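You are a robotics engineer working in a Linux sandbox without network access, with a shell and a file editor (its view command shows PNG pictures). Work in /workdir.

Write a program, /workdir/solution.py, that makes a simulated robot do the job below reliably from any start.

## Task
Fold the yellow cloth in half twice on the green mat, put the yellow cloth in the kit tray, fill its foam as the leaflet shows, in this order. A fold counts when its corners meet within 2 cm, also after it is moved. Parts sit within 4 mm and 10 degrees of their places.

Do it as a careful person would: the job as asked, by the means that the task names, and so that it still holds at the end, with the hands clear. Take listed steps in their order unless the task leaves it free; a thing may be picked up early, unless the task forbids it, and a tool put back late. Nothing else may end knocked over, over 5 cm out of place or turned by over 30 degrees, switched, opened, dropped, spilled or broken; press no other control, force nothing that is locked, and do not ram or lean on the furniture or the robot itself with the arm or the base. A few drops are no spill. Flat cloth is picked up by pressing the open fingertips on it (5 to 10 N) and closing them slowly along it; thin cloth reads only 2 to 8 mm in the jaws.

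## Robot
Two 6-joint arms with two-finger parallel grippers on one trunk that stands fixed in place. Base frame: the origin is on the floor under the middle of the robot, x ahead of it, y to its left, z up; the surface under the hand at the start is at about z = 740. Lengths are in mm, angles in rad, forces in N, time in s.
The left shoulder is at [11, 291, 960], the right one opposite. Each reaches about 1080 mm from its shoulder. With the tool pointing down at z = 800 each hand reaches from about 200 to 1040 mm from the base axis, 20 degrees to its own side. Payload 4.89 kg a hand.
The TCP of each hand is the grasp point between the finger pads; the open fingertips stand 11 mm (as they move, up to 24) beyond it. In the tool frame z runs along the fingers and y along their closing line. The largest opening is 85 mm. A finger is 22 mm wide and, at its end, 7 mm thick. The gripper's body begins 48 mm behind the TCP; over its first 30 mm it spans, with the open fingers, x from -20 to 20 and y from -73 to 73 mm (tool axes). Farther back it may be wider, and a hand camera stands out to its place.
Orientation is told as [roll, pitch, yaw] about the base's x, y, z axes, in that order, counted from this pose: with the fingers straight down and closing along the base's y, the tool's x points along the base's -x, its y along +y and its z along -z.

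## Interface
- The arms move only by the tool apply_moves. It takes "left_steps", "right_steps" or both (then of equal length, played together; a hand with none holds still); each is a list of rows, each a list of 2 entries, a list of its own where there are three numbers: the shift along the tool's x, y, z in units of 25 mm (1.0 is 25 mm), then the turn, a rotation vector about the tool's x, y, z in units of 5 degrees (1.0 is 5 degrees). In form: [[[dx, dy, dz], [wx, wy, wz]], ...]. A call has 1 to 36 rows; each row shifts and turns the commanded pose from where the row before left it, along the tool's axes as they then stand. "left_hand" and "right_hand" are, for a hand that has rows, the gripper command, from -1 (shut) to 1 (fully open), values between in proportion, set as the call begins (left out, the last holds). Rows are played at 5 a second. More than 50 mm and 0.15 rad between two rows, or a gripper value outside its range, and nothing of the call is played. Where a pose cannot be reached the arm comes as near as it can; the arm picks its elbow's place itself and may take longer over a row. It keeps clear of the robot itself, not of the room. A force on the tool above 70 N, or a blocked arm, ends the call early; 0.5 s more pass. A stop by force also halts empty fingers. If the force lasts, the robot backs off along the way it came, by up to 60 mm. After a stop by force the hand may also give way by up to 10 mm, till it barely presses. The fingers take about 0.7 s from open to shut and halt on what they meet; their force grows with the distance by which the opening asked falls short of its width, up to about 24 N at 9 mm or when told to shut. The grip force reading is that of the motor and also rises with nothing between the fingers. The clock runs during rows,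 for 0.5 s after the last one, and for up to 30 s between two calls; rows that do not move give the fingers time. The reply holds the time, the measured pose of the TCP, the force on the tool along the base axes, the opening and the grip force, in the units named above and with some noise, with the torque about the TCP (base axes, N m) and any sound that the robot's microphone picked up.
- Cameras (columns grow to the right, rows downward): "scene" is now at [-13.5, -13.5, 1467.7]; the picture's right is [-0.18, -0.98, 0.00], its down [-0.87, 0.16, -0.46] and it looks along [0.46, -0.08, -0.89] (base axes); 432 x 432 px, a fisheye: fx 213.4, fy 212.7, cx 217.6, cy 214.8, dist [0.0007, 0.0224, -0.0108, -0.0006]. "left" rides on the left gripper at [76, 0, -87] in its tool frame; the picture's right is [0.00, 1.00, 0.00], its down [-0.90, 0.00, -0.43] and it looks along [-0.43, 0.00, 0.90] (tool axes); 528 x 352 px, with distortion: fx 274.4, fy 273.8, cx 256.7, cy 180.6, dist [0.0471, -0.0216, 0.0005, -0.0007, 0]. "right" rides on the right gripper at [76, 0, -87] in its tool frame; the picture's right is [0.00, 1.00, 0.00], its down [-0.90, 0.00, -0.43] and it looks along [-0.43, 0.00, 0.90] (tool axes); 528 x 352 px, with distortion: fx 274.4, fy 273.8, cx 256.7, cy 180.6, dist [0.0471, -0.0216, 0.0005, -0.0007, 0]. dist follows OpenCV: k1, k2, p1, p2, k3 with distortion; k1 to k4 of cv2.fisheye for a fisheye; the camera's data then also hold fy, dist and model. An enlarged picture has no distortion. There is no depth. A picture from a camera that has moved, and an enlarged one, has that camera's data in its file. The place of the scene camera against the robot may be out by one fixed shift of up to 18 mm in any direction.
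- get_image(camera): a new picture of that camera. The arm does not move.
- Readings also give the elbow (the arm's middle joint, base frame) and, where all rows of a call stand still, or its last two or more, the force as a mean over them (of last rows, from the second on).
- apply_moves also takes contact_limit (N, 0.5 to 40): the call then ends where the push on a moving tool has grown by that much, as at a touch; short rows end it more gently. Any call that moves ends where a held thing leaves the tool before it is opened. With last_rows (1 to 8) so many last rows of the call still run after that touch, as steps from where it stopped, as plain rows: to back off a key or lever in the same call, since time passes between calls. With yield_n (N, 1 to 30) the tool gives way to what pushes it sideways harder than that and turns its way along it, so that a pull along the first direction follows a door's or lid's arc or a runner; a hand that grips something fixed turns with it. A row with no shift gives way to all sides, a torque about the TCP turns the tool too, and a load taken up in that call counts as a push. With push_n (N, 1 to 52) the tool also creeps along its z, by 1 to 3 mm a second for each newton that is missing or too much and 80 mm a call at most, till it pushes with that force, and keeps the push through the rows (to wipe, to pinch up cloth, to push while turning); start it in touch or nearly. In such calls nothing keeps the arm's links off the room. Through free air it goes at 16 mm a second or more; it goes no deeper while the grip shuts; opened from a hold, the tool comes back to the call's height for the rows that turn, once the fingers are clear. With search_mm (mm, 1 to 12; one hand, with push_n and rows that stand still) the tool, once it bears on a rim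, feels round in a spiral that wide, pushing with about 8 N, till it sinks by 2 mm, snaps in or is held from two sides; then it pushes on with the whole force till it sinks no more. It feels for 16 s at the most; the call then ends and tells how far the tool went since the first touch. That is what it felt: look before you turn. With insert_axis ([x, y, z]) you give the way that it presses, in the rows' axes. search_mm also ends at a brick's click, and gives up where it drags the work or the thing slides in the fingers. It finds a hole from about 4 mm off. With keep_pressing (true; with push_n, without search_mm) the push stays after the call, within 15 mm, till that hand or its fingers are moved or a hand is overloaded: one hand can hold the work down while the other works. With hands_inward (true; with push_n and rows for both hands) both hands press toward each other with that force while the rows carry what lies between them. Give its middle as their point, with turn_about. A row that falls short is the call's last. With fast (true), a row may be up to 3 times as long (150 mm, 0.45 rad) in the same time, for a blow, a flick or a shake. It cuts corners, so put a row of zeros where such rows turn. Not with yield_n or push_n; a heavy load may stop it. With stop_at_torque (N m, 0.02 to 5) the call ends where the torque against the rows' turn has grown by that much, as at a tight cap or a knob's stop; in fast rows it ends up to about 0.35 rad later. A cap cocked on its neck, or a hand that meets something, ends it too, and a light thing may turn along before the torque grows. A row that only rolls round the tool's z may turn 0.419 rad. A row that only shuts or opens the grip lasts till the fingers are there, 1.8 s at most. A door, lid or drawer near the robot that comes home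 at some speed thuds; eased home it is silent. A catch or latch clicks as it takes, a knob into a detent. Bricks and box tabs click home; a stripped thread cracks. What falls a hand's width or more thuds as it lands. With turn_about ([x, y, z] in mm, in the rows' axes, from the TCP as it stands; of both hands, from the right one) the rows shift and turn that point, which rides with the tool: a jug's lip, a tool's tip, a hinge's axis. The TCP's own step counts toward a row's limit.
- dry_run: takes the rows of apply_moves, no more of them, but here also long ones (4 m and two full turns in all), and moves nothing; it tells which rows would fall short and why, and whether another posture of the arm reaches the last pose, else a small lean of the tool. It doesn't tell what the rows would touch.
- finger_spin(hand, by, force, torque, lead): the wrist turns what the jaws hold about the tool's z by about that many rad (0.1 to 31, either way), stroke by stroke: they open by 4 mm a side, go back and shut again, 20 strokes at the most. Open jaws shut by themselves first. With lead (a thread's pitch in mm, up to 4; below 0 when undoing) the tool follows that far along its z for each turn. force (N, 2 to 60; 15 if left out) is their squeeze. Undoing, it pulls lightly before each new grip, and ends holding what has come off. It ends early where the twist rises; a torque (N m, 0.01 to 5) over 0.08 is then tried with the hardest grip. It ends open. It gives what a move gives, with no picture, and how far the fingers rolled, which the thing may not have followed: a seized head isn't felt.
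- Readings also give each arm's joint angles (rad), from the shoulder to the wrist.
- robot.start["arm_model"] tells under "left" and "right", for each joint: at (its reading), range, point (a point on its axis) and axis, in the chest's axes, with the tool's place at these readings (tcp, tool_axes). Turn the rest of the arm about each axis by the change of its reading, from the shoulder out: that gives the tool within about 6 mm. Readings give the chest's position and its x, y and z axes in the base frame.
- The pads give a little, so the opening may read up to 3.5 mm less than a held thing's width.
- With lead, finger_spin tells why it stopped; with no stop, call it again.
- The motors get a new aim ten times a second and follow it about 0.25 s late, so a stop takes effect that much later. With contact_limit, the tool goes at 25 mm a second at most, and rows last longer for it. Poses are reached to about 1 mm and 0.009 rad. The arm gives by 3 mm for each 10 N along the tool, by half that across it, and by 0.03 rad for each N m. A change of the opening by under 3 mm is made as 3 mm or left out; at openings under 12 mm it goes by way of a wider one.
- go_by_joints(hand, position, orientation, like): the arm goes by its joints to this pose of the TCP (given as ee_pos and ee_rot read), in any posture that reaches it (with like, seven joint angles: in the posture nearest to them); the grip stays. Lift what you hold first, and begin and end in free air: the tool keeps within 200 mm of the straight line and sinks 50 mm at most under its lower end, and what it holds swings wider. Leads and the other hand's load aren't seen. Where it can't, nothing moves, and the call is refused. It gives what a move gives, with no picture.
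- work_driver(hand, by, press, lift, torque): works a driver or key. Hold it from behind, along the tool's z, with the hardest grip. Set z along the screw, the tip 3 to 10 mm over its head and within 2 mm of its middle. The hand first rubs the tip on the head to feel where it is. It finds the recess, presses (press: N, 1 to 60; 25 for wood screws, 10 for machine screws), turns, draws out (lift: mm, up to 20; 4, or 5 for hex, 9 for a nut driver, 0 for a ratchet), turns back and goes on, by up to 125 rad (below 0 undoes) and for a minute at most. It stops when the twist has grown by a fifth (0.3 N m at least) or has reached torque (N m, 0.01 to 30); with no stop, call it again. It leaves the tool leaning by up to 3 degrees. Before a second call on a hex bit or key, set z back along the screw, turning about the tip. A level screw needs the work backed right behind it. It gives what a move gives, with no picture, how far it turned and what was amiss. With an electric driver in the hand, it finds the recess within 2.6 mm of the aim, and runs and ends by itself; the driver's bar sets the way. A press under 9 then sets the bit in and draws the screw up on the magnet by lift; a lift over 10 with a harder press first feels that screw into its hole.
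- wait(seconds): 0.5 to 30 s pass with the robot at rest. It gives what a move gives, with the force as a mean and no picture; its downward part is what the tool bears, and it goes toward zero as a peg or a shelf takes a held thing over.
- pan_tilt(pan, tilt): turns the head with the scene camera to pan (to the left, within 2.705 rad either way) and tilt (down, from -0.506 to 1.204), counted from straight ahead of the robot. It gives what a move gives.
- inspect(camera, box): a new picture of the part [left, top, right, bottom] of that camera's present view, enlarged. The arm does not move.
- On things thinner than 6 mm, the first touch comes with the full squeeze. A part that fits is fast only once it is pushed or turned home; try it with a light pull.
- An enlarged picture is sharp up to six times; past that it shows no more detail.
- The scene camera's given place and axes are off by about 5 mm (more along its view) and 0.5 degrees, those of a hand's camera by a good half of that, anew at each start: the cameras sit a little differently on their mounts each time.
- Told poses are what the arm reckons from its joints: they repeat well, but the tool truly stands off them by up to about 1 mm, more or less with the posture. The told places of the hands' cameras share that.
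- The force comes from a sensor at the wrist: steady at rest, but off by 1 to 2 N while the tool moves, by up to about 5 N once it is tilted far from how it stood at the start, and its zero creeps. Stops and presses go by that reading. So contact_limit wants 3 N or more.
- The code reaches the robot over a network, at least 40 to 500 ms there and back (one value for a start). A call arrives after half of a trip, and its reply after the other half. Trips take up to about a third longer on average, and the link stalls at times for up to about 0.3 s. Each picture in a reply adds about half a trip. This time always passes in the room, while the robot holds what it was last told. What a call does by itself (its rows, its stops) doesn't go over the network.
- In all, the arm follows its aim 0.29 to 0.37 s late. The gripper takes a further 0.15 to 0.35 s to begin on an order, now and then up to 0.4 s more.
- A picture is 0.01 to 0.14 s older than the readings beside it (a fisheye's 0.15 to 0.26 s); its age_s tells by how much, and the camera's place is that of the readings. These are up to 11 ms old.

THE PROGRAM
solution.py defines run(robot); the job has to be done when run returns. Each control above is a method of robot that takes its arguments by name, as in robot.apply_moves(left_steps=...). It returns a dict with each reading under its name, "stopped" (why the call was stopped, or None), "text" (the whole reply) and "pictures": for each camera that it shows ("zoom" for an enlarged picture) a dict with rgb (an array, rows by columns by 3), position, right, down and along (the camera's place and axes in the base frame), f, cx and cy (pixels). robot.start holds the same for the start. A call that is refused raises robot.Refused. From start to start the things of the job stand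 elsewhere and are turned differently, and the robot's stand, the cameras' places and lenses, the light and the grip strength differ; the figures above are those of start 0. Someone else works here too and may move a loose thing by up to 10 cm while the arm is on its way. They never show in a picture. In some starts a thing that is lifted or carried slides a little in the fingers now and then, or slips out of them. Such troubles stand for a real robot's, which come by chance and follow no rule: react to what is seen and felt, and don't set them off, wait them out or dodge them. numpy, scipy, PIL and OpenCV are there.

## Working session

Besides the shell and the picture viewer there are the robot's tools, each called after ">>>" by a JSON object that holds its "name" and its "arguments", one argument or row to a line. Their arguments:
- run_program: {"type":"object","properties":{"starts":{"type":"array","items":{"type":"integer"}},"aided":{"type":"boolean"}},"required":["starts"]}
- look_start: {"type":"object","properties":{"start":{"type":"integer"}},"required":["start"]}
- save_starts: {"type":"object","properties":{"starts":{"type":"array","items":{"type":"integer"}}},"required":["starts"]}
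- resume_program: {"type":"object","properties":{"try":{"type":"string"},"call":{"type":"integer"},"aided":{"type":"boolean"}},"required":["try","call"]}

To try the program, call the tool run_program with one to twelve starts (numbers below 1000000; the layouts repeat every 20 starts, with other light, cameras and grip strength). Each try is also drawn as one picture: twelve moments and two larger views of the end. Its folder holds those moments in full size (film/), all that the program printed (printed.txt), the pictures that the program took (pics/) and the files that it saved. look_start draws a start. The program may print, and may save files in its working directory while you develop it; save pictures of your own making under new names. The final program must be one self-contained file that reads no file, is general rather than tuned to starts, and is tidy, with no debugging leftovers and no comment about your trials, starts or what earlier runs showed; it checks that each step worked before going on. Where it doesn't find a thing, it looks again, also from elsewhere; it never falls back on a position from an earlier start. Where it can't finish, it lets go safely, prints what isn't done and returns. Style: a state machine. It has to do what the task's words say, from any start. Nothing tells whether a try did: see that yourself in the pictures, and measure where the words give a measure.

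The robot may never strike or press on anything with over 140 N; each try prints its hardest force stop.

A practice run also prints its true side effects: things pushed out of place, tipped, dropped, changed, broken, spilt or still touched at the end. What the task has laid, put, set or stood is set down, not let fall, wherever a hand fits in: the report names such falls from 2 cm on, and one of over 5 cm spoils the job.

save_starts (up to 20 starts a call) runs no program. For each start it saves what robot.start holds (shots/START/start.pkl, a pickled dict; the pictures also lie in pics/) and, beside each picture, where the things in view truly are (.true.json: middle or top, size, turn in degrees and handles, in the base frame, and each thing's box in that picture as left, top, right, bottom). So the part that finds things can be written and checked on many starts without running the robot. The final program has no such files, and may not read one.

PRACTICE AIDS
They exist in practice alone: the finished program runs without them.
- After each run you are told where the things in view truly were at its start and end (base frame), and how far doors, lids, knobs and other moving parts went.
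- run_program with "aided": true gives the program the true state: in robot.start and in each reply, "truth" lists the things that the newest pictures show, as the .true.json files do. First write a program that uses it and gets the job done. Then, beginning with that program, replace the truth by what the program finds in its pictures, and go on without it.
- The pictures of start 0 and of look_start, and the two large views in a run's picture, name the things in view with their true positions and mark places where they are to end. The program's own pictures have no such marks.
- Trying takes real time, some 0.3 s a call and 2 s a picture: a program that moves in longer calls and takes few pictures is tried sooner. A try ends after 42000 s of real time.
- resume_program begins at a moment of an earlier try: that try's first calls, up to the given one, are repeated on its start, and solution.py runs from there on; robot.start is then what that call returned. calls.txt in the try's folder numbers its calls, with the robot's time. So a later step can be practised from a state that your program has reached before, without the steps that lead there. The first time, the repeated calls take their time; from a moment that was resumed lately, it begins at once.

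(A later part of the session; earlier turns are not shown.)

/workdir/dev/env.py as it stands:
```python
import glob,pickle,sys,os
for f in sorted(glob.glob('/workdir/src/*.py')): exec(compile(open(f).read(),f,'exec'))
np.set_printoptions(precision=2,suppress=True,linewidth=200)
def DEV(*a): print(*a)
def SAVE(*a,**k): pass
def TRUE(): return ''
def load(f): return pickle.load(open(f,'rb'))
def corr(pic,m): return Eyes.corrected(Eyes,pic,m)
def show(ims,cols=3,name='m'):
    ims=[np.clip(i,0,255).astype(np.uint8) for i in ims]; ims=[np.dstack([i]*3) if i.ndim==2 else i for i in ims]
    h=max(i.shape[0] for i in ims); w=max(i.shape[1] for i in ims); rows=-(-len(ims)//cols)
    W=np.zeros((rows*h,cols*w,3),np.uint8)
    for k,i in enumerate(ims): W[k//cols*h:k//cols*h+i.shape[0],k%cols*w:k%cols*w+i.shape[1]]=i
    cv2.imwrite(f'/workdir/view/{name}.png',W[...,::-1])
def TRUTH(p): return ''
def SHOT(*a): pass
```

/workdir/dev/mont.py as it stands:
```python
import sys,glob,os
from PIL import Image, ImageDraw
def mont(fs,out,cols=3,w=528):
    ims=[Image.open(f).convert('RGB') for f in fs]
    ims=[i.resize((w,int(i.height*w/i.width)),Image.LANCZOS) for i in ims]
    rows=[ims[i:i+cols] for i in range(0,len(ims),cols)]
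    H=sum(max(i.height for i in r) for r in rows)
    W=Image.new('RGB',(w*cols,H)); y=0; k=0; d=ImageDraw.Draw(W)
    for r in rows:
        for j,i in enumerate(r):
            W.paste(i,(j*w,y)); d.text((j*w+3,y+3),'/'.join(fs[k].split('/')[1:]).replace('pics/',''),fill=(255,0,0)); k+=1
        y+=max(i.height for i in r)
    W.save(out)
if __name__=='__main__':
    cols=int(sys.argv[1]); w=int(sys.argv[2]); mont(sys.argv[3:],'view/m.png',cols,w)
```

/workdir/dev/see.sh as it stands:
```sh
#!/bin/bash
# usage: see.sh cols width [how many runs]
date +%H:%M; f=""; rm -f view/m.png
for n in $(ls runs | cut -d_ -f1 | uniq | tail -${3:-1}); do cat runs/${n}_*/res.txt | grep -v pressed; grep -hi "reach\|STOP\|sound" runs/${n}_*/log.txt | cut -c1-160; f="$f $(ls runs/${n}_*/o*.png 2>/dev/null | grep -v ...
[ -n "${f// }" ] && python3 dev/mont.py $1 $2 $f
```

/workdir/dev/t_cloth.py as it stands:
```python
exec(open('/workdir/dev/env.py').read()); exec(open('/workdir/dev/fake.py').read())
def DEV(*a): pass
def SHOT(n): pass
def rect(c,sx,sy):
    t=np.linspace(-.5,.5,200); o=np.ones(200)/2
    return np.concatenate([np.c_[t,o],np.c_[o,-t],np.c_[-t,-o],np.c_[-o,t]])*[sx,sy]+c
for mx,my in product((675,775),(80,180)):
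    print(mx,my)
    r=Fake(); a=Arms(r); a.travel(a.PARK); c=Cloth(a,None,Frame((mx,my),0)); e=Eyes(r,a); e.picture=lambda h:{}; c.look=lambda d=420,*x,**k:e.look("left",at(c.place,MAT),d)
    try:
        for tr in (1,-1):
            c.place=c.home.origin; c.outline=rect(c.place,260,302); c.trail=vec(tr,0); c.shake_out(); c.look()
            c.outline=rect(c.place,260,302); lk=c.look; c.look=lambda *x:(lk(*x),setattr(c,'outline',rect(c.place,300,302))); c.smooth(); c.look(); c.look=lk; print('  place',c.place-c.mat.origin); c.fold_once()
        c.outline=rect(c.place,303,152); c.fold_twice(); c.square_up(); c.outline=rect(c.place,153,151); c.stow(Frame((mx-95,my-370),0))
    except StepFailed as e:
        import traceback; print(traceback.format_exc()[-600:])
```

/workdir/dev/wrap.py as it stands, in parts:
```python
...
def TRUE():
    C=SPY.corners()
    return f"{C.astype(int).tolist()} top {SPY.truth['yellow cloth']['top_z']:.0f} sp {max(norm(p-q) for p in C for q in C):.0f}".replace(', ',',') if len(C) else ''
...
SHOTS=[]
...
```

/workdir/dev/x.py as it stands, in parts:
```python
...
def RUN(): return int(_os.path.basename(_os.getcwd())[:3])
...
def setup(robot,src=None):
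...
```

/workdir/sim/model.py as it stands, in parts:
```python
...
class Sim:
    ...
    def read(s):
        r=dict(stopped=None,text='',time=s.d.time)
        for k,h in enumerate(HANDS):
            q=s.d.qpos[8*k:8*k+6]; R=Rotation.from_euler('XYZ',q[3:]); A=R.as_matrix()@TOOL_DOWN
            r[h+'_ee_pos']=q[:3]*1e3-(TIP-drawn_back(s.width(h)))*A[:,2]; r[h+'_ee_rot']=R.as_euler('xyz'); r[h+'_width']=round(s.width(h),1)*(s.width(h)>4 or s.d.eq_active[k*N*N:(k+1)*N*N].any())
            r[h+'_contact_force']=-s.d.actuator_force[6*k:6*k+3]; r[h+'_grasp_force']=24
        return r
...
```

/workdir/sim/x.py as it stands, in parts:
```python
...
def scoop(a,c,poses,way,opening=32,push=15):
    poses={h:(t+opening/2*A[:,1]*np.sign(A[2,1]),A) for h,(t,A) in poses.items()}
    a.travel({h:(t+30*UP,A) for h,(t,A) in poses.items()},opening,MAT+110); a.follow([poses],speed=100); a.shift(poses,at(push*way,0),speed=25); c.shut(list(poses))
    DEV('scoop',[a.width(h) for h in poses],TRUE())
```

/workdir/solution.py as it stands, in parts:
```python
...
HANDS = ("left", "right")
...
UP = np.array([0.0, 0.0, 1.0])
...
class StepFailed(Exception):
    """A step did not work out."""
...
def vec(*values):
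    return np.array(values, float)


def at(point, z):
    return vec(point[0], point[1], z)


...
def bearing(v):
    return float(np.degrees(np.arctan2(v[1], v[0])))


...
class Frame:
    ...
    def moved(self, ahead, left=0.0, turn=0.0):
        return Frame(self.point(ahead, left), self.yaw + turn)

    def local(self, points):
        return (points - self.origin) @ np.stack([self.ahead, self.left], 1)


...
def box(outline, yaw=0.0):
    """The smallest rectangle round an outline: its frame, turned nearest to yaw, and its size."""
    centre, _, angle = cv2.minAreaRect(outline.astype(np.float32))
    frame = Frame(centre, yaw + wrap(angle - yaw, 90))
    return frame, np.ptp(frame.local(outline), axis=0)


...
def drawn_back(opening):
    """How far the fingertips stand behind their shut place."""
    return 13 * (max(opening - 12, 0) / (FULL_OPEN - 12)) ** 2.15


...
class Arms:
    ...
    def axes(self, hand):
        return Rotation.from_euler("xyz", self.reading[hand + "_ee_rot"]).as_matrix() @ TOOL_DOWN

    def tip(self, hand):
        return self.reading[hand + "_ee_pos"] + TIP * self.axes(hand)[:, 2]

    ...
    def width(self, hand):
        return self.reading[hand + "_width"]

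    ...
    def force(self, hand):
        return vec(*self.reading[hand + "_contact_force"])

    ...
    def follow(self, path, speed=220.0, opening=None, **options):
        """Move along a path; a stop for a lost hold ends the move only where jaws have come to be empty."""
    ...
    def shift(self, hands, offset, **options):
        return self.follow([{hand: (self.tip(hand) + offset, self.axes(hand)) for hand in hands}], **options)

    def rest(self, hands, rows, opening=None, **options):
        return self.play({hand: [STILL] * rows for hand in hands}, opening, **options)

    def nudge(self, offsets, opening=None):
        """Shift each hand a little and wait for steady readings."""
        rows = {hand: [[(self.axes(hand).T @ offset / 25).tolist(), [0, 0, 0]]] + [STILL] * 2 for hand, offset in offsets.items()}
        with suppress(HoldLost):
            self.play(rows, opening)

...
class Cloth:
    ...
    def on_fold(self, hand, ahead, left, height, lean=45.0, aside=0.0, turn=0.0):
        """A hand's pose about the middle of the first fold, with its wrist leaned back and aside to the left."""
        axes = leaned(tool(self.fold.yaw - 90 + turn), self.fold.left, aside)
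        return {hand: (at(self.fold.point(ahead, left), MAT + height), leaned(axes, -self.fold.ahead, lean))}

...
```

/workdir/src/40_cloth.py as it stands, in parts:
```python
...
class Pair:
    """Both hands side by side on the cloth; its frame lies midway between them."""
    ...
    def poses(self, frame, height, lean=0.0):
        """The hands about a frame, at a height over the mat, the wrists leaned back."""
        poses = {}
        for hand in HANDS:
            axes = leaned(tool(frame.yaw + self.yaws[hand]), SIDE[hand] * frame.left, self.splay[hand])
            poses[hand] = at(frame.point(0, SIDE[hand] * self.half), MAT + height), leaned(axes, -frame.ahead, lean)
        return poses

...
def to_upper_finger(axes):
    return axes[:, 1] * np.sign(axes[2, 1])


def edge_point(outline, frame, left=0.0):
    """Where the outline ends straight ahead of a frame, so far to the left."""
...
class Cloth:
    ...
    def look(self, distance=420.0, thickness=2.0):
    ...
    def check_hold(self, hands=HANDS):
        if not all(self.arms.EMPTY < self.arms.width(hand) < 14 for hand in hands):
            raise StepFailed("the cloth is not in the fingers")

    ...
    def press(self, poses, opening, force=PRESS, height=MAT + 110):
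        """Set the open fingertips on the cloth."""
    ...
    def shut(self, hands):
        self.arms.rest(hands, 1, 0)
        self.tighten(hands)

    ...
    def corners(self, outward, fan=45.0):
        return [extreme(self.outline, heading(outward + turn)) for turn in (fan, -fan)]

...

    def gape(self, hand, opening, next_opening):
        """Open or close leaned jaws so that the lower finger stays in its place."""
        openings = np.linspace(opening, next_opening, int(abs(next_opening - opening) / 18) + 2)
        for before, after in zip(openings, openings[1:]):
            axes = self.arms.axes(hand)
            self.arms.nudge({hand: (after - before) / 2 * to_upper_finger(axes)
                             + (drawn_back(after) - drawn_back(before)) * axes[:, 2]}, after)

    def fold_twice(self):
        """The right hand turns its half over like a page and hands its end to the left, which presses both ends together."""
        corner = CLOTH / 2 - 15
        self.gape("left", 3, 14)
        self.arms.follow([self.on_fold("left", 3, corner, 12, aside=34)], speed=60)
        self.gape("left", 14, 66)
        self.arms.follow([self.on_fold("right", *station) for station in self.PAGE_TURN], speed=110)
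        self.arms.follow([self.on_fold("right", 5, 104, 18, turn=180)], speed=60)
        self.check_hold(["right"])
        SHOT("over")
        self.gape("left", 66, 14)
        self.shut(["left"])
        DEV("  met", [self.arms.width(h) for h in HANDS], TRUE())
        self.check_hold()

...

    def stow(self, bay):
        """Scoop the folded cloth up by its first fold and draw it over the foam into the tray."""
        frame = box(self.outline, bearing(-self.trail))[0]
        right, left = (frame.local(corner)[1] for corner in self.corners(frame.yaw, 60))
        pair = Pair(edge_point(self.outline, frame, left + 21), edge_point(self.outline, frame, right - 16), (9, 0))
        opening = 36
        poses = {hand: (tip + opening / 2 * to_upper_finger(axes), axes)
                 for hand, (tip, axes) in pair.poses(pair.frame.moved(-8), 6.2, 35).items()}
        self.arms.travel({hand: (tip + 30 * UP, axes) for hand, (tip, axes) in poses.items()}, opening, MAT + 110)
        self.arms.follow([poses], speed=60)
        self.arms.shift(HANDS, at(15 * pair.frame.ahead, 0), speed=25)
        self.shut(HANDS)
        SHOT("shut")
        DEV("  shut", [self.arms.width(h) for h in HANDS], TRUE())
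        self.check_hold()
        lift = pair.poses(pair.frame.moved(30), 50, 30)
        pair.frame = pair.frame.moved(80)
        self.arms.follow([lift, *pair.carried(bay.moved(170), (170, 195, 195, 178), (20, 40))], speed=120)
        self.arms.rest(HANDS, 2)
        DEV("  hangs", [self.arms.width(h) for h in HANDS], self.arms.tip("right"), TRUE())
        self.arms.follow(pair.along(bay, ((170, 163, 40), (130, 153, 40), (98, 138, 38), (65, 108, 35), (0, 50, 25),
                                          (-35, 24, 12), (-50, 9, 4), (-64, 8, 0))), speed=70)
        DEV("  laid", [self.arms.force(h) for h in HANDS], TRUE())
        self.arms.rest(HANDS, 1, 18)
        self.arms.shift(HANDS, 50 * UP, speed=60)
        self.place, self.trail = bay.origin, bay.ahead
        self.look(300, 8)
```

View /workdir/view/m.png

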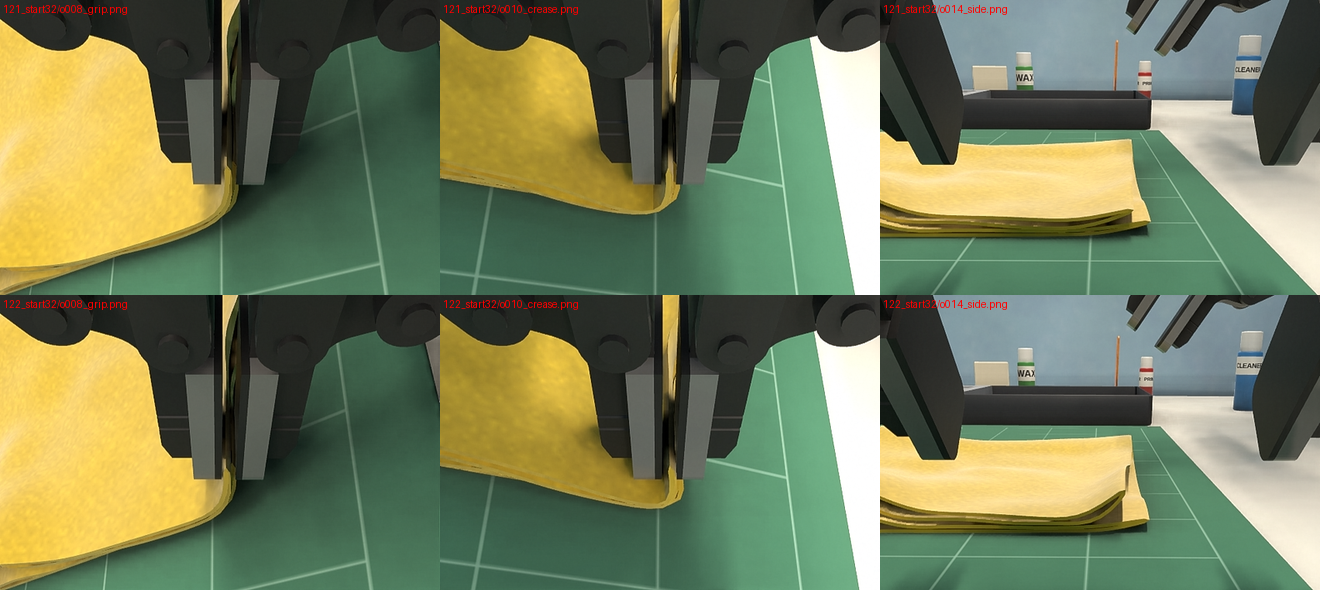

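```bash
cd /workdir; python3 - <<'E'
p='src/40_cloth.py'; s=open(p).read()
old=s[s.index("    def stow(self"):s.index("        lift = pair.poses(pair.frame.moved(30), 50, 30)")]
new='''    def scoop(self):
        """Meet the first fold with a fingertip that rests on the mat, roll that finger under it and shut the jaws."""
        def lower_finger_at(ahead, height, lean):
            return {hand: (tip + opening / 2 * to_upper_finger(axes) + error[hand], axes) for hand, (tip, axes)
                    in pair.poses(pair.frame.moved(ahead), height + self.FINGER * np.sin(np.radians(lean)), lean).items()}

        frame = box(self.outline, bearing(-self.trail))[0]
        right, left = (frame.local(corner)[1] for corner in self.corners(frame.yaw, 60))
        pair = Pair(edge_point(self.outline, frame, left + 17), edge_point(self.outline, frame, right - 28), (9, 0))
        opening, error = 40, dict.fromkeys(HANDS, 0)
        self.press(lower_finger_at(-7, 3, 15), opening, 2.5)
        error = {hand: (self.arms.tip(hand) - tip) * UP for hand, (tip, _) in lower_finger_at(-7, 0, 15).items()}
        DEV("  error", error)
        self.arms.follow([lower_finger_at(4, 0.3, 15)], speed=25)
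        SHOT("touch")
        self.arms.follow([lower_finger_at(*station) for station in ((6, 1, 30), (9, 3, 45))], speed=25)
        SHOT("roll")
        self.arms.follow([lower_finger_at(19, 2, 45)], speed=25)
        SHOT("under")
        for hand in HANDS:
            self.gape(hand, opening, 14)
        self.shut(HANDS)
        SHOT("shut")
        DEV("  shut", [self.arms.width(h) for h in HANDS], TRUE())
        return pair

    def stow(self, bay):
        """Scoop the folded cloth up by its first fold and draw it over the foam into the tray."""
        pair = self.scoop()
        self.check_hold()
'''
s=s.replace(old,new).replace("    FLAP = ","    FINGER = 7.0        # its thickness at the tip\n    FLAP = ")
open(p,'w').write(s)
E
cat > dev/a2.py <<'E'
def run(robot):
    a,e,c,bay,s=setup(robot); SHOTS.extend(HANDS); c.look(300,4); c.scoop()
E
python3 dev/t_cloth.py | grep -v place; cat src/*.py dev/x.py dev/a2.py dev/wrap.py > solution.py
```

```text
675 80
675 180
775 80
775 180
```

>>> {"name": "resume_program", "arguments": {
  "try": "115_start32",
  "call": 109,
  "aided": true
}}

```text
start 32: the program ran to its end; ended at 284 s after 33 calls; force stops 1, the hardest at 71 N; side effects: microfibre is still touched; picture: runs/123_start32/film.png
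truly, at the start (base frame, mm): yellow cloth middle [701.0, 238.0, 763.0], its own corners [[696.0, 281.0, 745.0], [611.0, 266.0, 745.0], [772.0, 154.0, 745.0], [843.0, 282.0, 746.0]], 33% lying open; green mat top [675.0, 180.0, 744.0], turned 90.0 degrees; kit tray top [580.0, -190.0, 744.0], turned -90.0 degrees; blue spray bottle middle [337.0, -281.0, 789.0], turned 79.0 degrees; red primer bottle middle [458.0, -436.0, 774.0], turned 142.0 degrees; green wax tube middle [650.0, -427.0, 780.0], turned 102.0 degrees; pocket squeegee middle [509.0, -345.0, 789.0], turned -90.0 degrees; felt block middle [695.0, -379.0, 770.0], turned -166.0 degrees; kit tray middle [630.0, -190.0, 755.0], turned -90.0 degrees; cleaning kit leaflet middle [902.0, -343.0, 873.0], turned -91.0 degrees
truly, at the end (base frame, mm): yellow cloth middle [562.0, 169.0, 750.0], its own corners [[638.0, 235.0, 745.0], [632.0, 230.0, 763.0], [632.0, 224.0, 748.0], [634.0, 234.0, 747.0]], 25% lying open; green mat top [675.0, 180.0, 744.0], turned 90.0 degrees; kit tray middle [630.0, -190.0, 755.0], turned -90.0 degrees
```

```bash
cd /workdir && bash dev/see.sh 4 380; grep -B3 -A1 STOP runs/123_start32/log.txt | cut -c1-150
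```

```text
01:11
5 look 22962 [155. 152.] -3.8 [[638,235,745],[631,230,762],[631,224,748],[634,234,747]] top 765 sp 19
20   error {'left': array([ 0. ,  0. , -0.6]), 'right': array([ 0.,  0., -6.])}
33 FAILED stopped in row 3 (right hand): the force on the tool passed its limit at 71 N (the readings are from after the stop); the commanded pose is now the measured one
     STOP stopped in row 3 (right hand): the force on the tool passed its limit at 71 N (the readings are from after the stop); the commanded pose is now the me
## FAILED stopped in row 3 (right hand): the force on the tool passed its limit at 71 N (the readings are from after the stop); the commanded pose is now the me
     C [[638,235,745],[632,230,763],[632,224,748],[634,234,747]] top 766 sp 20
33 t=283.8 r=162 scoop>gape>nudge  {right_steps: 3, right_hand: -0.67}
     r [465.2, 125.3, 766.9] [-41.9   0.3  88. ] F[-11.3, 1.6, -2.5] w15.2 g4.8
     STOP stopped in row 3 (right hand): the force on the tool passed its limit at 71 N (the readings are from after the stop); the commanded pose is 
     C [[638,235,745],[632,230,763],[632,224,748],[634,234,747]] top 766 sp 20
```

View /workdir/view/m.png

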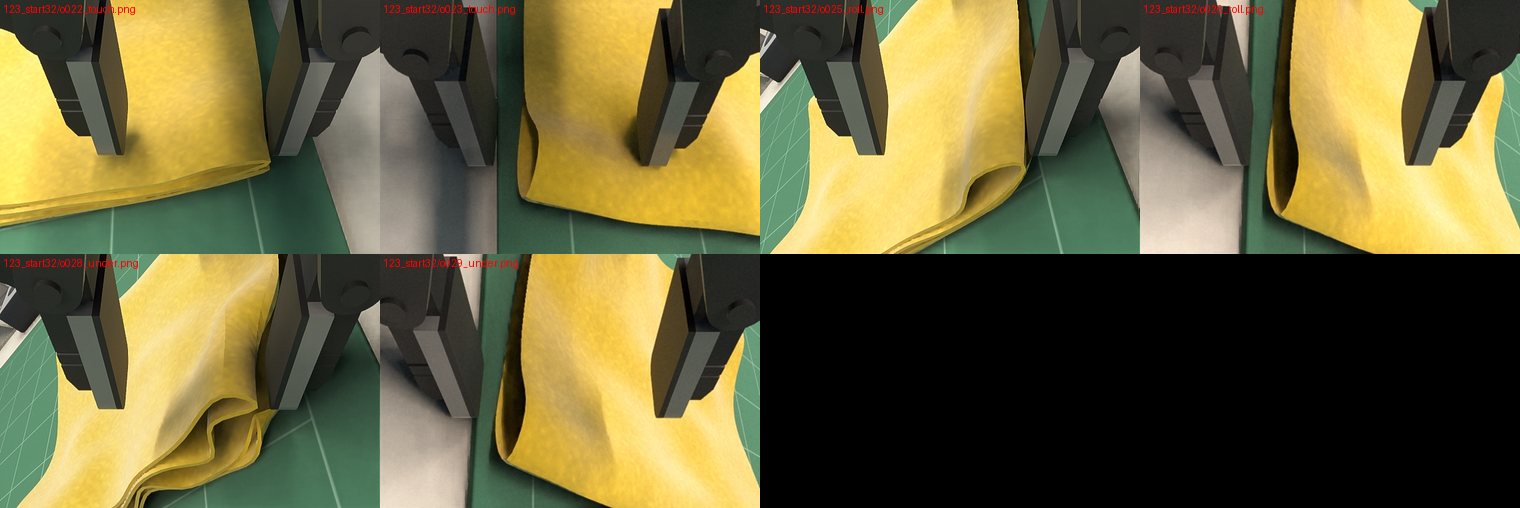

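```bash
cd /workdir && python3 - <<'E'
p='src/40_cloth.py'; s=open(p).read()
s=s.replace("error = {hand: (self.arms.tip(hand) - tip) * UP for","error = {hand: max(self.arms.tip(hand)[2] - tip[2], -1.5) * UP for")
s=s.replace("self.arms.follow([lower_finger_at(4, 0.3, 15)], speed=25)","if self.arms.follow([lower_finger_at(4, 0.3, 15)], speed=25, contact_limit=10):\n            raise StepFailed(\"something is in the way to the cloth\")")
open(p,'w').write(s)
E
cat src/*.py dev/x.py dev/a2.py dev/wrap.py > solution.py
```

```text
(no output)
```

>>> {"name": "resume_program", "arguments": {
  "try": "121_start32",
  "call": 117,
  "aided": true
}}

```text
start 32: the program ran to its end; ended at 268 s after 14 calls; force stops 0; side effects: microfibre is still touched; picture: runs/124_start32/film.png
truly, at the start (base frame, mm): yellow cloth middle [701.0, 238.0, 763.0], its own corners [[696.0, 281.0, 745.0], [611.0, 266.0, 745.0], [772.0, 154.0, 745.0], [843.0, 282.0, 746.0]], 33% lying open; green mat top [675.0, 180.0, 744.0], turned 90.0 degrees; kit tray top [580.0, -190.0, 744.0], turned -90.0 degrees; blue spray bottle middle [337.0, -281.0, 789.0], turned 79.0 degrees; red primer bottle middle [458.0, -436.0, 774.0], turned 142.0 degrees; green wax tube middle [650.0, -427.0, 780.0], turned 102.0 degrees; pocket squeegee middle [509.0, -345.0, 789.0], turned -90.0 degrees; felt block middle [695.0, -379.0, 770.0], turned -166.0 degrees; kit tray middle [630.0, -190.0, 755.0], turned -90.0 degrees; cleaning kit leaflet middle [902.0, -343.0, 873.0], turned -91.0 degrees
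truly, at the end (base frame, mm): yellow cloth middle [591.0, 188.0, 749.0], its own corners [[662.0, 259.0, 745.0], [663.0, 249.0, 758.0], [660.0, 248.0, 747.0], [658.0, 257.0, 747.0]], 27% lying open; green mat top [675.0, 180.0, 744.0], turned 90.0 degrees; blue spray bottle middle [337.0, -281.0, 789.0], turned 79.0 degrees; red primer bottle middle [458.0, -436.0, 774.0], turned 142.0 degrees; green wax tube middle [650.0, -427.0, 780.0], turned 102.0 degrees; pocket squeegee middle [509.0, -345.0, 789.0], turned -90.0 degrees; felt block middle [695.0, -379.0, 770.0], turned -166.0 degrees; kit tray middle [630.0, -190.0, 755.0], turned -90.0 degrees
```

```bash
cd /workdir && grep -v "^     C" runs/124_start32/log.txt | tail -28 | cut -c1-150
```

```text
7 t=255.9 r=12 scoop>press  {left_steps: 2, right_steps: 2}
     l [518.7, 249.7, 807.0] [ 15.5  -8.7 -93.6] F[-0.9, 0.6, 0.4] w40.0 g0.2
     r [516.1, 138.9, 806.5] [-15.1  -0.1  88.9] F[-1.0, 1.1, 0.2] w40.5 g0.1
8 t=257.8 r=14 scoop>press  {left_steps: 3, right_steps: 3}
     l [517.8, 248.5, 775.1] [ 15.   -8.7 -93.5] F[-1.0, 1.0, 0.1] w40.0 g0.0
     r [516.3, 138.9, 775.1] [-15.1   0.3  89. ] F[-0.8, 0.5, -0.3] w40.5 g0.0
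9 t=259.4 r=16 <genexpr>>bear>nudge  {left_steps: 3, right_steps: 3, left_hand: -0.06, right_hand: -0.06}
     l [518.0, 248.6, 774.4] [ 15.   -8.7 -93.5] F[-0.6, 1.0, 0.5] w40.0 g0.0
     r [516.1, 138.9, 774.0] [-15.1   0.5  88.9] F[-0.8, 1.1, -0.1] w40.5 g0.1
10 t=261.0 r=21 <genexpr>>bear>nudge  {left_steps: 3, right_steps: 3, left_hand: -0.06, right_hand: -0.06}
     l [517.9, 248.6, 773.9] [ 15.   -8.7 -93.5] F[-0.7, 0.5, 1.9] w40.0 g0.0
     r [515.9, 138.9, 772.8] [-15.1   0.5  88.9] F[-0.5, 0.9, -0.3] w40.5 g0.0
11 t=262.6 r=28 <genexpr>>bear>nudge  {left_steps: 3, right_steps: 3, left_hand: -0.06, right_hand: -0.06}
     l [517.9, 248.6, 773.9] [ 15.   -8.7 -93.5] F[-0.5, 0.5, 1.8] w40.0 g0.1
     r [515.9, 138.9, 772.3] [-15.    0.4  89. ] F[-0.4, 0.7, 0.8] w40.5 g0.1
12 t=264.2 r=34 <genexpr>>bear>nudge  {left_steps: 3, right_steps: 3, left_hand: -0.06, right_hand: -0.06}
     l [517.9, 248.6, 773.9] [ 15.   -8.7 -93.5] F[-0.7, 0.6, 1.7] w40.0 g0.0
     r [515.9, 138.9, 772.3] [-15.    0.4  89. ] F[-0.2, 0.9, 1.2] w40.5 g0.0
13 t=265.8 r=40 <genexpr>>bear>nudge  {left_steps: 3, right_steps: 3, left_hand: -0.06, right_hand: -0.06}
     l [517.9, 248.6, 773.9] [ 15.   -8.7 -93.5] F[-0.6, 0.5, 3.1] w40.0 g0.0
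     r [516.2, 138.9, 772.4] [-14.9   0.4  89. ] F[-2.4, 0.2, 2.4] w40.7 g0.9
##   pressed {'left': 8.6, 'right': 6.9}
##   error {'left': array([-0., -0., -0.]), 'right': array([-0. , -0. , -1.5])}
14 t=267.4 r=47 scoop  {left_steps: 4, right_steps: 4, contact_limit: 10}
     l [521.7, 248.8, 773.5] [ 14.9  -8.6 -93.5] F[0.2, 0.6, 2.2] w40.0 g0.1
     r [520.2, 138.4, 772.1] [-14.8   0.   88.7] F[0.4, 1.2, 1.1] w40.5 g0.0
     STOP stopped in row 4 (left hand): the force on the tool changed by as much as was asked; the commanded pose now lies on the row's line, as far a
## FAILED something is in the way to the cloth
```

```bash
cd /workdir && python3 - <<'E'
p='src/40_cloth.py'; s=open(p).read()
s=s.replace("if self.arms.follow([lower_finger_at(4, 0.3, 15)], speed=25, contact_limit=10):","self.arms.nudge(dict.fromkeys(HANDS, 1.5 * UP))\n        DEV(self.arms.force('left'), self.arms.tip('left'))\n        if self.arms.shift(HANDS, at(11 * pair.frame.ahead, 0), speed=25, contact_limit=20):")
s=s.replace("((6, 1, 30), (9, 3, 45))","((6, 2, 30), (9, 4, 45))")
open(p,'w').write(s)
E
cat src/*.py dev/x.py dev/a2.py dev/wrap.py > solution.py
```

```text
(no output)
```

>>> {"name": "resume_program", "arguments": {
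  "try": "121_start32",
  "call": 117,
  "aided": true
}}

```text
start 32: the program ran to its end; ended at 286 s after 30 calls; force stops 0; side effects: microfibre is still touched; picture: runs/125_start32/film.png
truly, at the start (base frame, mm): yellow cloth middle [701.0, 238.0, 763.0], its own corners [[696.0, 281.0, 745.0], [611.0, 266.0, 745.0], [772.0, 154.0, 745.0], [843.0, 282.0, 746.0]], 33% lying open; green mat top [675.0, 180.0, 744.0], turned 90.0 degrees; kit tray top [580.0, -190.0, 744.0], turned -90.0 degrees; blue spray bottle middle [337.0, -281.0, 789.0], turned 79.0 degrees; red primer bottle middle [458.0, -436.0, 774.0], turned 142.0 degrees; green wax tube middle [650.0, -427.0, 780.0], turned 102.0 degrees; pocket squeegee middle [509.0, -345.0, 789.0], turned -90.0 degrees; felt block middle [695.0, -379.0, 770.0], turned -166.0 degrees; kit tray middle [630.0, -190.0, 755.0], turned -90.0 degrees; cleaning kit leaflet middle [902.0, -343.0, 873.0], turned -91.0 degrees
truly, at the end (base frame, mm): yellow cloth middle [594.0, 187.0, 749.0], its own corners [[662.0, 259.0, 745.0], [667.0, 247.0, 757.0], [663.0, 246.0, 747.0], [660.0, 256.0, 747.0]], 25% lying open; green mat top [675.0, 180.0, 744.0], turned 90.0 degrees; red primer bottle middle [458.0, -436.0, 774.0], turned 142.0 degrees; kit tray middle [630.0, -190.0, 755.0], turned -90.0 degrees
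```

```bash
cd /workdir && bash dev/see.sh 4 380
```

```text
01:18
5 look 23178 [157. 153.] -1.7 [[662,259,745],[663,249,758],[660,248,747],[658,257,747]] top 766 sp 16
13   error {'left': array([0., 0., 0.]), 'right': array([-0. , -0. , -1.5])}
14 [-0.9  0.8  0.4] [525.2 245.7 751.6]
30   shut [2.0, 2.4] [[662,259,745],[667,247,757],[663,246,747],[660,256,747]] top 767 sp 18
```

View /workdir/view/m.png

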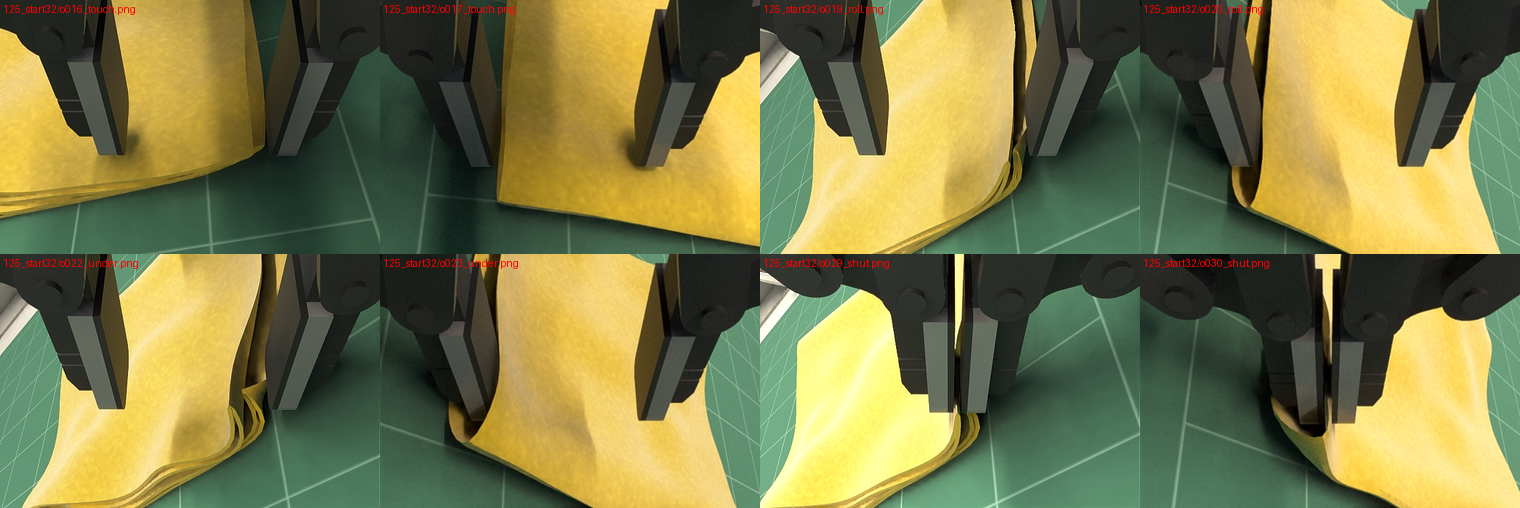

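```bash
cd /workdir; cat > dev/a2.py <<'E'
def run(robot):
    a,e,c,bay,s=setup(robot); SHOTS.append('left'); back=(4,0)[RUN()%2]
    a.rest(['right'],1,14); a.follow([c.on_fold('right',*k,35,turn=180) for k in ((-2,36,14),(-25,36,45),(-45,-46,70))],speed=60)
    a.rest(['left'],1,12); a.follow([c.on_fold('left',-back,135,11,35)],speed=40); c.shut(['left'])
    a.follow([c.on_fold('left',x+(4-back)*1.5,135,z,l) for x,z,l in((4,10,0),(11,10,-25),(17,9,-45))],speed=60); DEV('crease',a.tip('left'),a.force('left'),a.width('left'),TRUE()); SHOT('crease')
    a.rest(['left'],1,14); a.shift(['left'],vec(14,0,24),speed=60); DEV('off',TRUE()); SHOT('off')
    a.follow([c.on_fold('left',0,185,35,0,45)],speed=100,opening=70); SHOT('side')
E
cat src/*.py dev/x.py dev/a2.py dev/wrap.py > solution.py
```

```text
(no output)
```

>>> {"name": "resume_program", "arguments": {
  "try": "115_start32",
  "call": 103,
  "aided": true
}}

```text
start 32: the program ran to its end; ended at 243 s after 14 calls; force stops 0; side effects: none; picture: runs/126_start32/film.png
truly, at the start (base frame, mm): yellow cloth middle [701.0, 238.0, 763.0], its own corners [[696.0, 281.0, 745.0], [611.0, 266.0, 745.0], [772.0, 154.0, 745.0], [843.0, 282.0, 746.0]], 33% lying open; green mat top [675.0, 180.0, 744.0], turned 90.0 degrees; kit tray top [580.0, -190.0, 744.0], turned -90.0 degrees; blue spray bottle middle [337.0, -281.0, 789.0], turned 79.0 degrees; red primer bottle middle [458.0, -436.0, 774.0], turned 142.0 degrees; green wax tube middle [650.0, -427.0, 780.0], turned 102.0 degrees; pocket squeegee middle [509.0, -345.0, 789.0], turned -90.0 degrees; felt block middle [695.0, -379.0, 770.0], turned -166.0 degrees; kit tray middle [630.0, -190.0, 755.0], turned -90.0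 degrees; cleaning kit leaflet middle [902.0, -343.0, 873.0], turned -91.0 degrees
truly, at the end (base frame, mm): yellow cloth middle [592.0, 187.0, 749.0], its own corners [[662.0, 259.0, 745.0], [667.0, 247.0, 756.0], [662.0, 248.0, 746.0], [658.0, 257.0, 747.0]], 27% lying open; green mat top [675.0, 180.0, 744.0], turned 90.0 degrees; blue spray bottle middle [337.0, -281.0, 789.0], turned 79.0 degrees; red primer bottle middle [458.0, -436.0, 774.0], turned 142.0 degrees; green wax tube middle [650.0, -427.0, 780.0], turned 102.0 degrees; pocket squeegee middle [509.0, -345.0, 789.0], turned -90.0 degrees; felt block middle [695.0, -379.0, 770.0], turned -166.0 degrees; kit tray middle [630.0, -190.0, 755.0], turned -90.0 degrees
```

>>> {"name": "resume_program", "arguments": {
  "try": "115_start32",
  "call": 103,
  "aided": true
}}

```text
start 32: the program ran to its end; ended at 244 s after 14 calls; force stops 0; side effects: none; picture: runs/127_start32/film.png
truly, at the start (base frame, mm): yellow cloth middle [701.0, 238.0, 763.0], its own corners [[696.0, 281.0, 745.0], [611.0, 266.0, 745.0], [772.0, 154.0, 745.0], [843.0, 282.0, 746.0]], 33% lying open; green mat top [675.0, 180.0, 744.0], turned 90.0 degrees; kit tray top [580.0, -190.0, 744.0], turned -90.0 degrees; blue spray bottle middle [337.0, -281.0, 789.0], turned 79.0 degrees; red primer bottle middle [458.0, -436.0, 774.0], turned 142.0 degrees; green wax tube middle [650.0, -427.0, 780.0], turned 102.0 degrees; pocket squeegee middle [509.0, -345.0, 789.0], turned -90.0 degrees; felt block middle [695.0, -379.0, 770.0], turned -166.0 degrees; kit tray middle [630.0, -190.0, 755.0], turned -90.0 degrees; cleaning kit leaflet middle [902.0, -343.0, 873.0], turned -91.0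 degrees
truly, at the end (base frame, mm): yellow cloth middle [590.0, 189.0, 749.0], its own corners [[662.0, 259.0, 745.0], [661.0, 253.0, 761.0], [659.0, 247.0, 747.0], [658.0, 258.0, 747.0]], 26% lying open; green mat top [675.0, 180.0, 744.0], turned 90.0 degrees; blue spray bottle middle [337.0, -281.0, 789.0], turned 79.0 degrees; red primer bottle middle [458.0, -436.0, 774.0], turned 142.0 degrees; green wax tube middle [650.0, -427.0, 780.0], turned 102.0 degrees; pocket squeegee middle [509.0, -345.0, 789.0], turned -90.0 degrees; felt block middle [695.0, -379.0, 770.0], turned -166.0 degrees; kit tray middle [630.0, -190.0, 755.0], turned -90.0 degrees
```

```bash
cd /workdir && bash dev/see.sh 3 440 2
```

```text
01:24
8 crease [546.5 244.4 756.6] [-5.  -0.8 10.5] 3.5 [[662,259,745],[665,249,757],[662,248,747],[658,257,747]] top 774 sp 16
11 off [[662,259,745],[667,247,756],[662,248,746],[658,257,747]] top 766 sp 17
8 crease [552.6 244.6 754.8] [ 0.6 -1.   7.8] 4.0 [[662,259,745],[660,254,761],[659,247,747],[658,258,747]] top 781 sp 17
11 off [[662,259,745],[661,253,761],[659,247,747],[658,258,747]] top 767 sp 17
```

View /workdir/view/m.png

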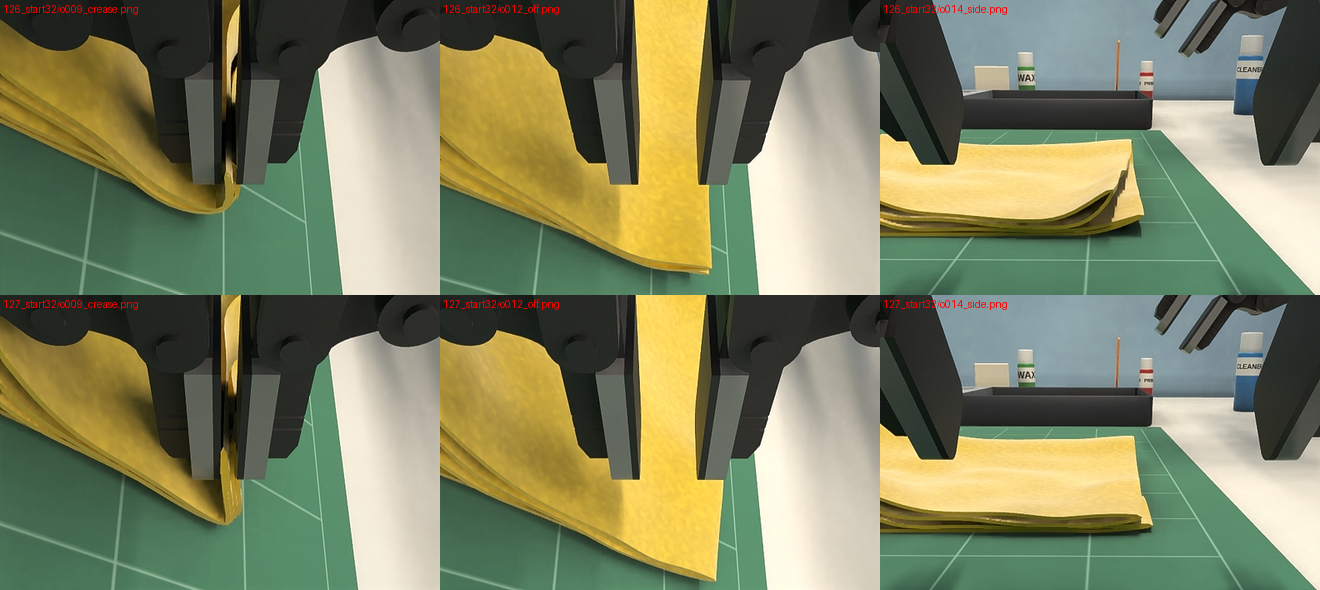

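```bash
cd /workdir; python3 - <<'E'
p='src/40_cloth.py'; s=open(p).read()
old=s[s.index("        pair = Pair(edge_point(self.outline, frame, left + 17)"):s.index("        self.shut(HANDS)\n        SHOT(\"shut\")")]
new='''        pair = Pair(edge_point(self.outline, frame, left + 15), edge_point(self.outline, frame, right - 28), (0, 10))
        opening, error = 66, dict.fromkeys(HANDS, 0)
        self.press(lower_finger_at(-7, 1, 8), opening, 2.5)
        error = {hand: max(self.arms.tip(hand)[2] - tip[2], -2) * UP for hand, (tip, _) in lower_finger_at(-7, 0, 8).items()}
        DEV("  error", error)
        self.arms.nudge(dict.fromkeys(HANDS, 1.5 * UP))
        DEV(self.arms.tip("left") - lower_finger_at(-7, 0, 8)["left"][0])
        self.arms.shift(HANDS, at(11 * pair.frame.ahead, 0), speed=25)
        SHOT("touch")
        self.arms.follow([lower_finger_at(*station) for station in ((8, 9, 8), (16, 18, 8))], speed=25)
        SHOT("up")
        self.arms.follow([lower_finger_at(*station) for station in ((25, 21, 8), (26, 9, 8))], speed=25)
        SHOT("down")
        self.arms.follow([lower_finger_at(22, 5, 40)], speed=25)
        SHOT("roll")
        self.gape(HANDS, opening, 14)
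'''
s=s.replace(old,new)
old=s[s.index("    def gape(self"):s.index("    def fold_twice")]
new='''    def gape(self, hands, opening, next_opening):
        """Open or close leaned jaws so that the lower finger stays in its place."""
        openings = np.linspace(opening, next_opening, int(abs(next_opening - opening) / 18) + 2)
        for before, after in zip(openings, openings[1:]):
            self.arms.nudge({hand: (after - before) / 2 * to_upper_finger(self.arms.axes(hand))
                             + (drawn_back(after) - drawn_back(before)) * self.arms.axes(hand)[:, 2] for hand in hands}, after)

'''
s=s.replace(old,new).replace('self.gape("left",','self.gape(["left"],')
s=s.replace("(tip + opening / 2 * to_upper_finger(axes) + error[hand], axes)","(tip + opening / 2 * to_upper_finger(axes) + drawn_back(opening) * axes[:, 2] + error[hand], axes)")
s=s.replace("self.press(lower_finger_at(-7, 1, 8), opening, 2.5)","self.press(lower_finger_at(-7, 1 + drawn_back(opening), 8), opening, 2.5)")
open(p,'w').write(s)
E
cat > dev/a2.py <<'E'
def run(robot):
    a,e,c,bay,s=setup(robot); SHOTS.extend(['left']); c.look(300,4); c.scoop(); a.shift(HANDS,vec(8,0,28),speed=60); SHOTS.append('right'); SHOT('lift')
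E
python3 dev/t_cloth.py | grep -v place; cat src/*.py dev/x.py dev/a2.py dev/wrap.py > solution.py
```

```text
675 80
675 180
775 80
   REACH {'left'} [ 834.57 -236.    940.39] ['<module>:14', 'stow:354', 'follow:167']
   REACH {'left'} [ 834.57 -236.    940.39] ['<module>:14', 'stow:355', 'rest:178']
   REACH {'left'} [ 834.57 -236.    934.99] ['<module>:14', 'stow:357', 'follow:167']
775 180
```

>>> {"name": "resume_program", "arguments": {
  "try": "127_start32",
  "call": 117,
  "aided": true
}}

```text
start 32: the program ran to its end; ended at 286 s after 27 calls; force stops 0; side effects: microfibre is still touched; picture: runs/128_start32/film.png
truly, at the start (base frame, mm): yellow cloth middle [701.0, 238.0, 763.0], its own corners [[696.0, 281.0, 745.0], [611.0, 266.0, 745.0], [772.0, 154.0, 745.0], [843.0, 282.0, 746.0]], 33% lying open; green mat top [675.0, 180.0, 744.0], turned 90.0 degrees; kit tray top [580.0, -190.0, 744.0], turned -90.0 degrees; blue spray bottle middle [337.0, -281.0, 789.0], turned 79.0 degrees; red primer bottle middle [458.0, -436.0, 774.0], turned 142.0 degrees; green wax tube middle [650.0, -427.0, 780.0], turned 102.0 degrees; pocket squeegee middle [509.0, -345.0, 789.0], turned -90.0 degrees; felt block middle [695.0, -379.0, 770.0], turned -166.0 degrees; kit tray middle [630.0, -190.0, 755.0], turned -90.0 degrees; cleaning kit leaflet middle [902.0, -343.0, 873.0], turned -91.0 degrees
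truly, at the end (base frame, mm): yellow cloth middle [594.0, 189.0, 759.0], its own corners [[661.0, 259.0, 745.0], [658.0, 255.0, 761.0], [656.0, 250.0, 747.0], [654.0, 260.0, 746.0]], 22% lying open; green mat top [675.0, 180.0, 744.0], turned 90.0 degrees; kit tray middle [630.0, -190.0, 755.0], turned -90.0 degrees
```

>>> {"name": "resume_program", "arguments": {
  "try": "122_start32",
  "call": 117,
  "aided": true
}}

```text
start 32: the program ran to its end; ended at 296 s after 30 calls; force stops 0; side effects: microfibre is still touched; picture: runs/129_start32/film.png
truly, at the start (base frame, mm): yellow cloth middle [701.0, 238.0, 763.0], its own corners [[696.0, 281.0, 745.0], [611.0, 266.0, 745.0], [772.0, 154.0, 745.0], [843.0, 282.0, 746.0]], 33% lying open; green mat top [675.0, 180.0, 744.0], turned 90.0 degrees; kit tray top [580.0, -190.0, 744.0], turned -90.0 degrees; blue spray bottle middle [337.0, -281.0, 789.0], turned 79.0 degrees; red primer bottle middle [458.0, -436.0, 774.0], turned 142.0 degrees; green wax tube middle [650.0, -427.0, 780.0], turned 102.0 degrees; pocket squeegee middle [509.0, -345.0, 789.0], turned -90.0 degrees; felt block middle [695.0, -379.0, 770.0], turned -166.0 degrees; kit tray middle [630.0, -190.0, 755.0], turned -90.0 degrees; cleaning kit leaflet middle [902.0, -343.0, 873.0], turned -91.0 degrees
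truly, at the end (base frame, mm): yellow cloth middle [599.0, 186.0, 757.0], its own corners [[661.0, 259.0, 745.0], [671.0, 245.0, 757.0], [665.0, 246.0, 747.0], [662.0, 256.0, 746.0]], 23% lying open; green mat top [675.0, 180.0, 744.0], turned 90.0 degrees; kit tray middle [630.0, -190.0, 755.0], turned -90.0 degrees
```

```bash
cd /workdir && bash dev/see.sh 4 380 2
```

```text
01:38
5 look 23046 [157. 153.] -2.1 [[662,259,745],[661,253,761],[659,247,747],[658,258,747]] top 767 sp 17
10   error {'left': array([-0., -0., -0.]), 'right': array([0. , 0. , 1.9])}
11 [-0.5 -0.7  1. ]
24   shut [3.5, 2.9] [[661,259,745],[658,255,761],[656,250,747],[654,260,746]] top 776 sp 17
5 look 23256 [157. 154.] -1.5 [[661,259,745],[663,250,759],[659,248,747],[657,258,747]] top 767 sp 17
11   error {'left': array([0. , 0. , 0.1]), 'right': array([0. , 0. , 1.7])}
12 [ 0.3 -0.8  0.1]
27   shut [3.5, 2.9] [[661,259,745],[672,245,757],[665,247,747],[662,256,746]] top 769 sp 21
```

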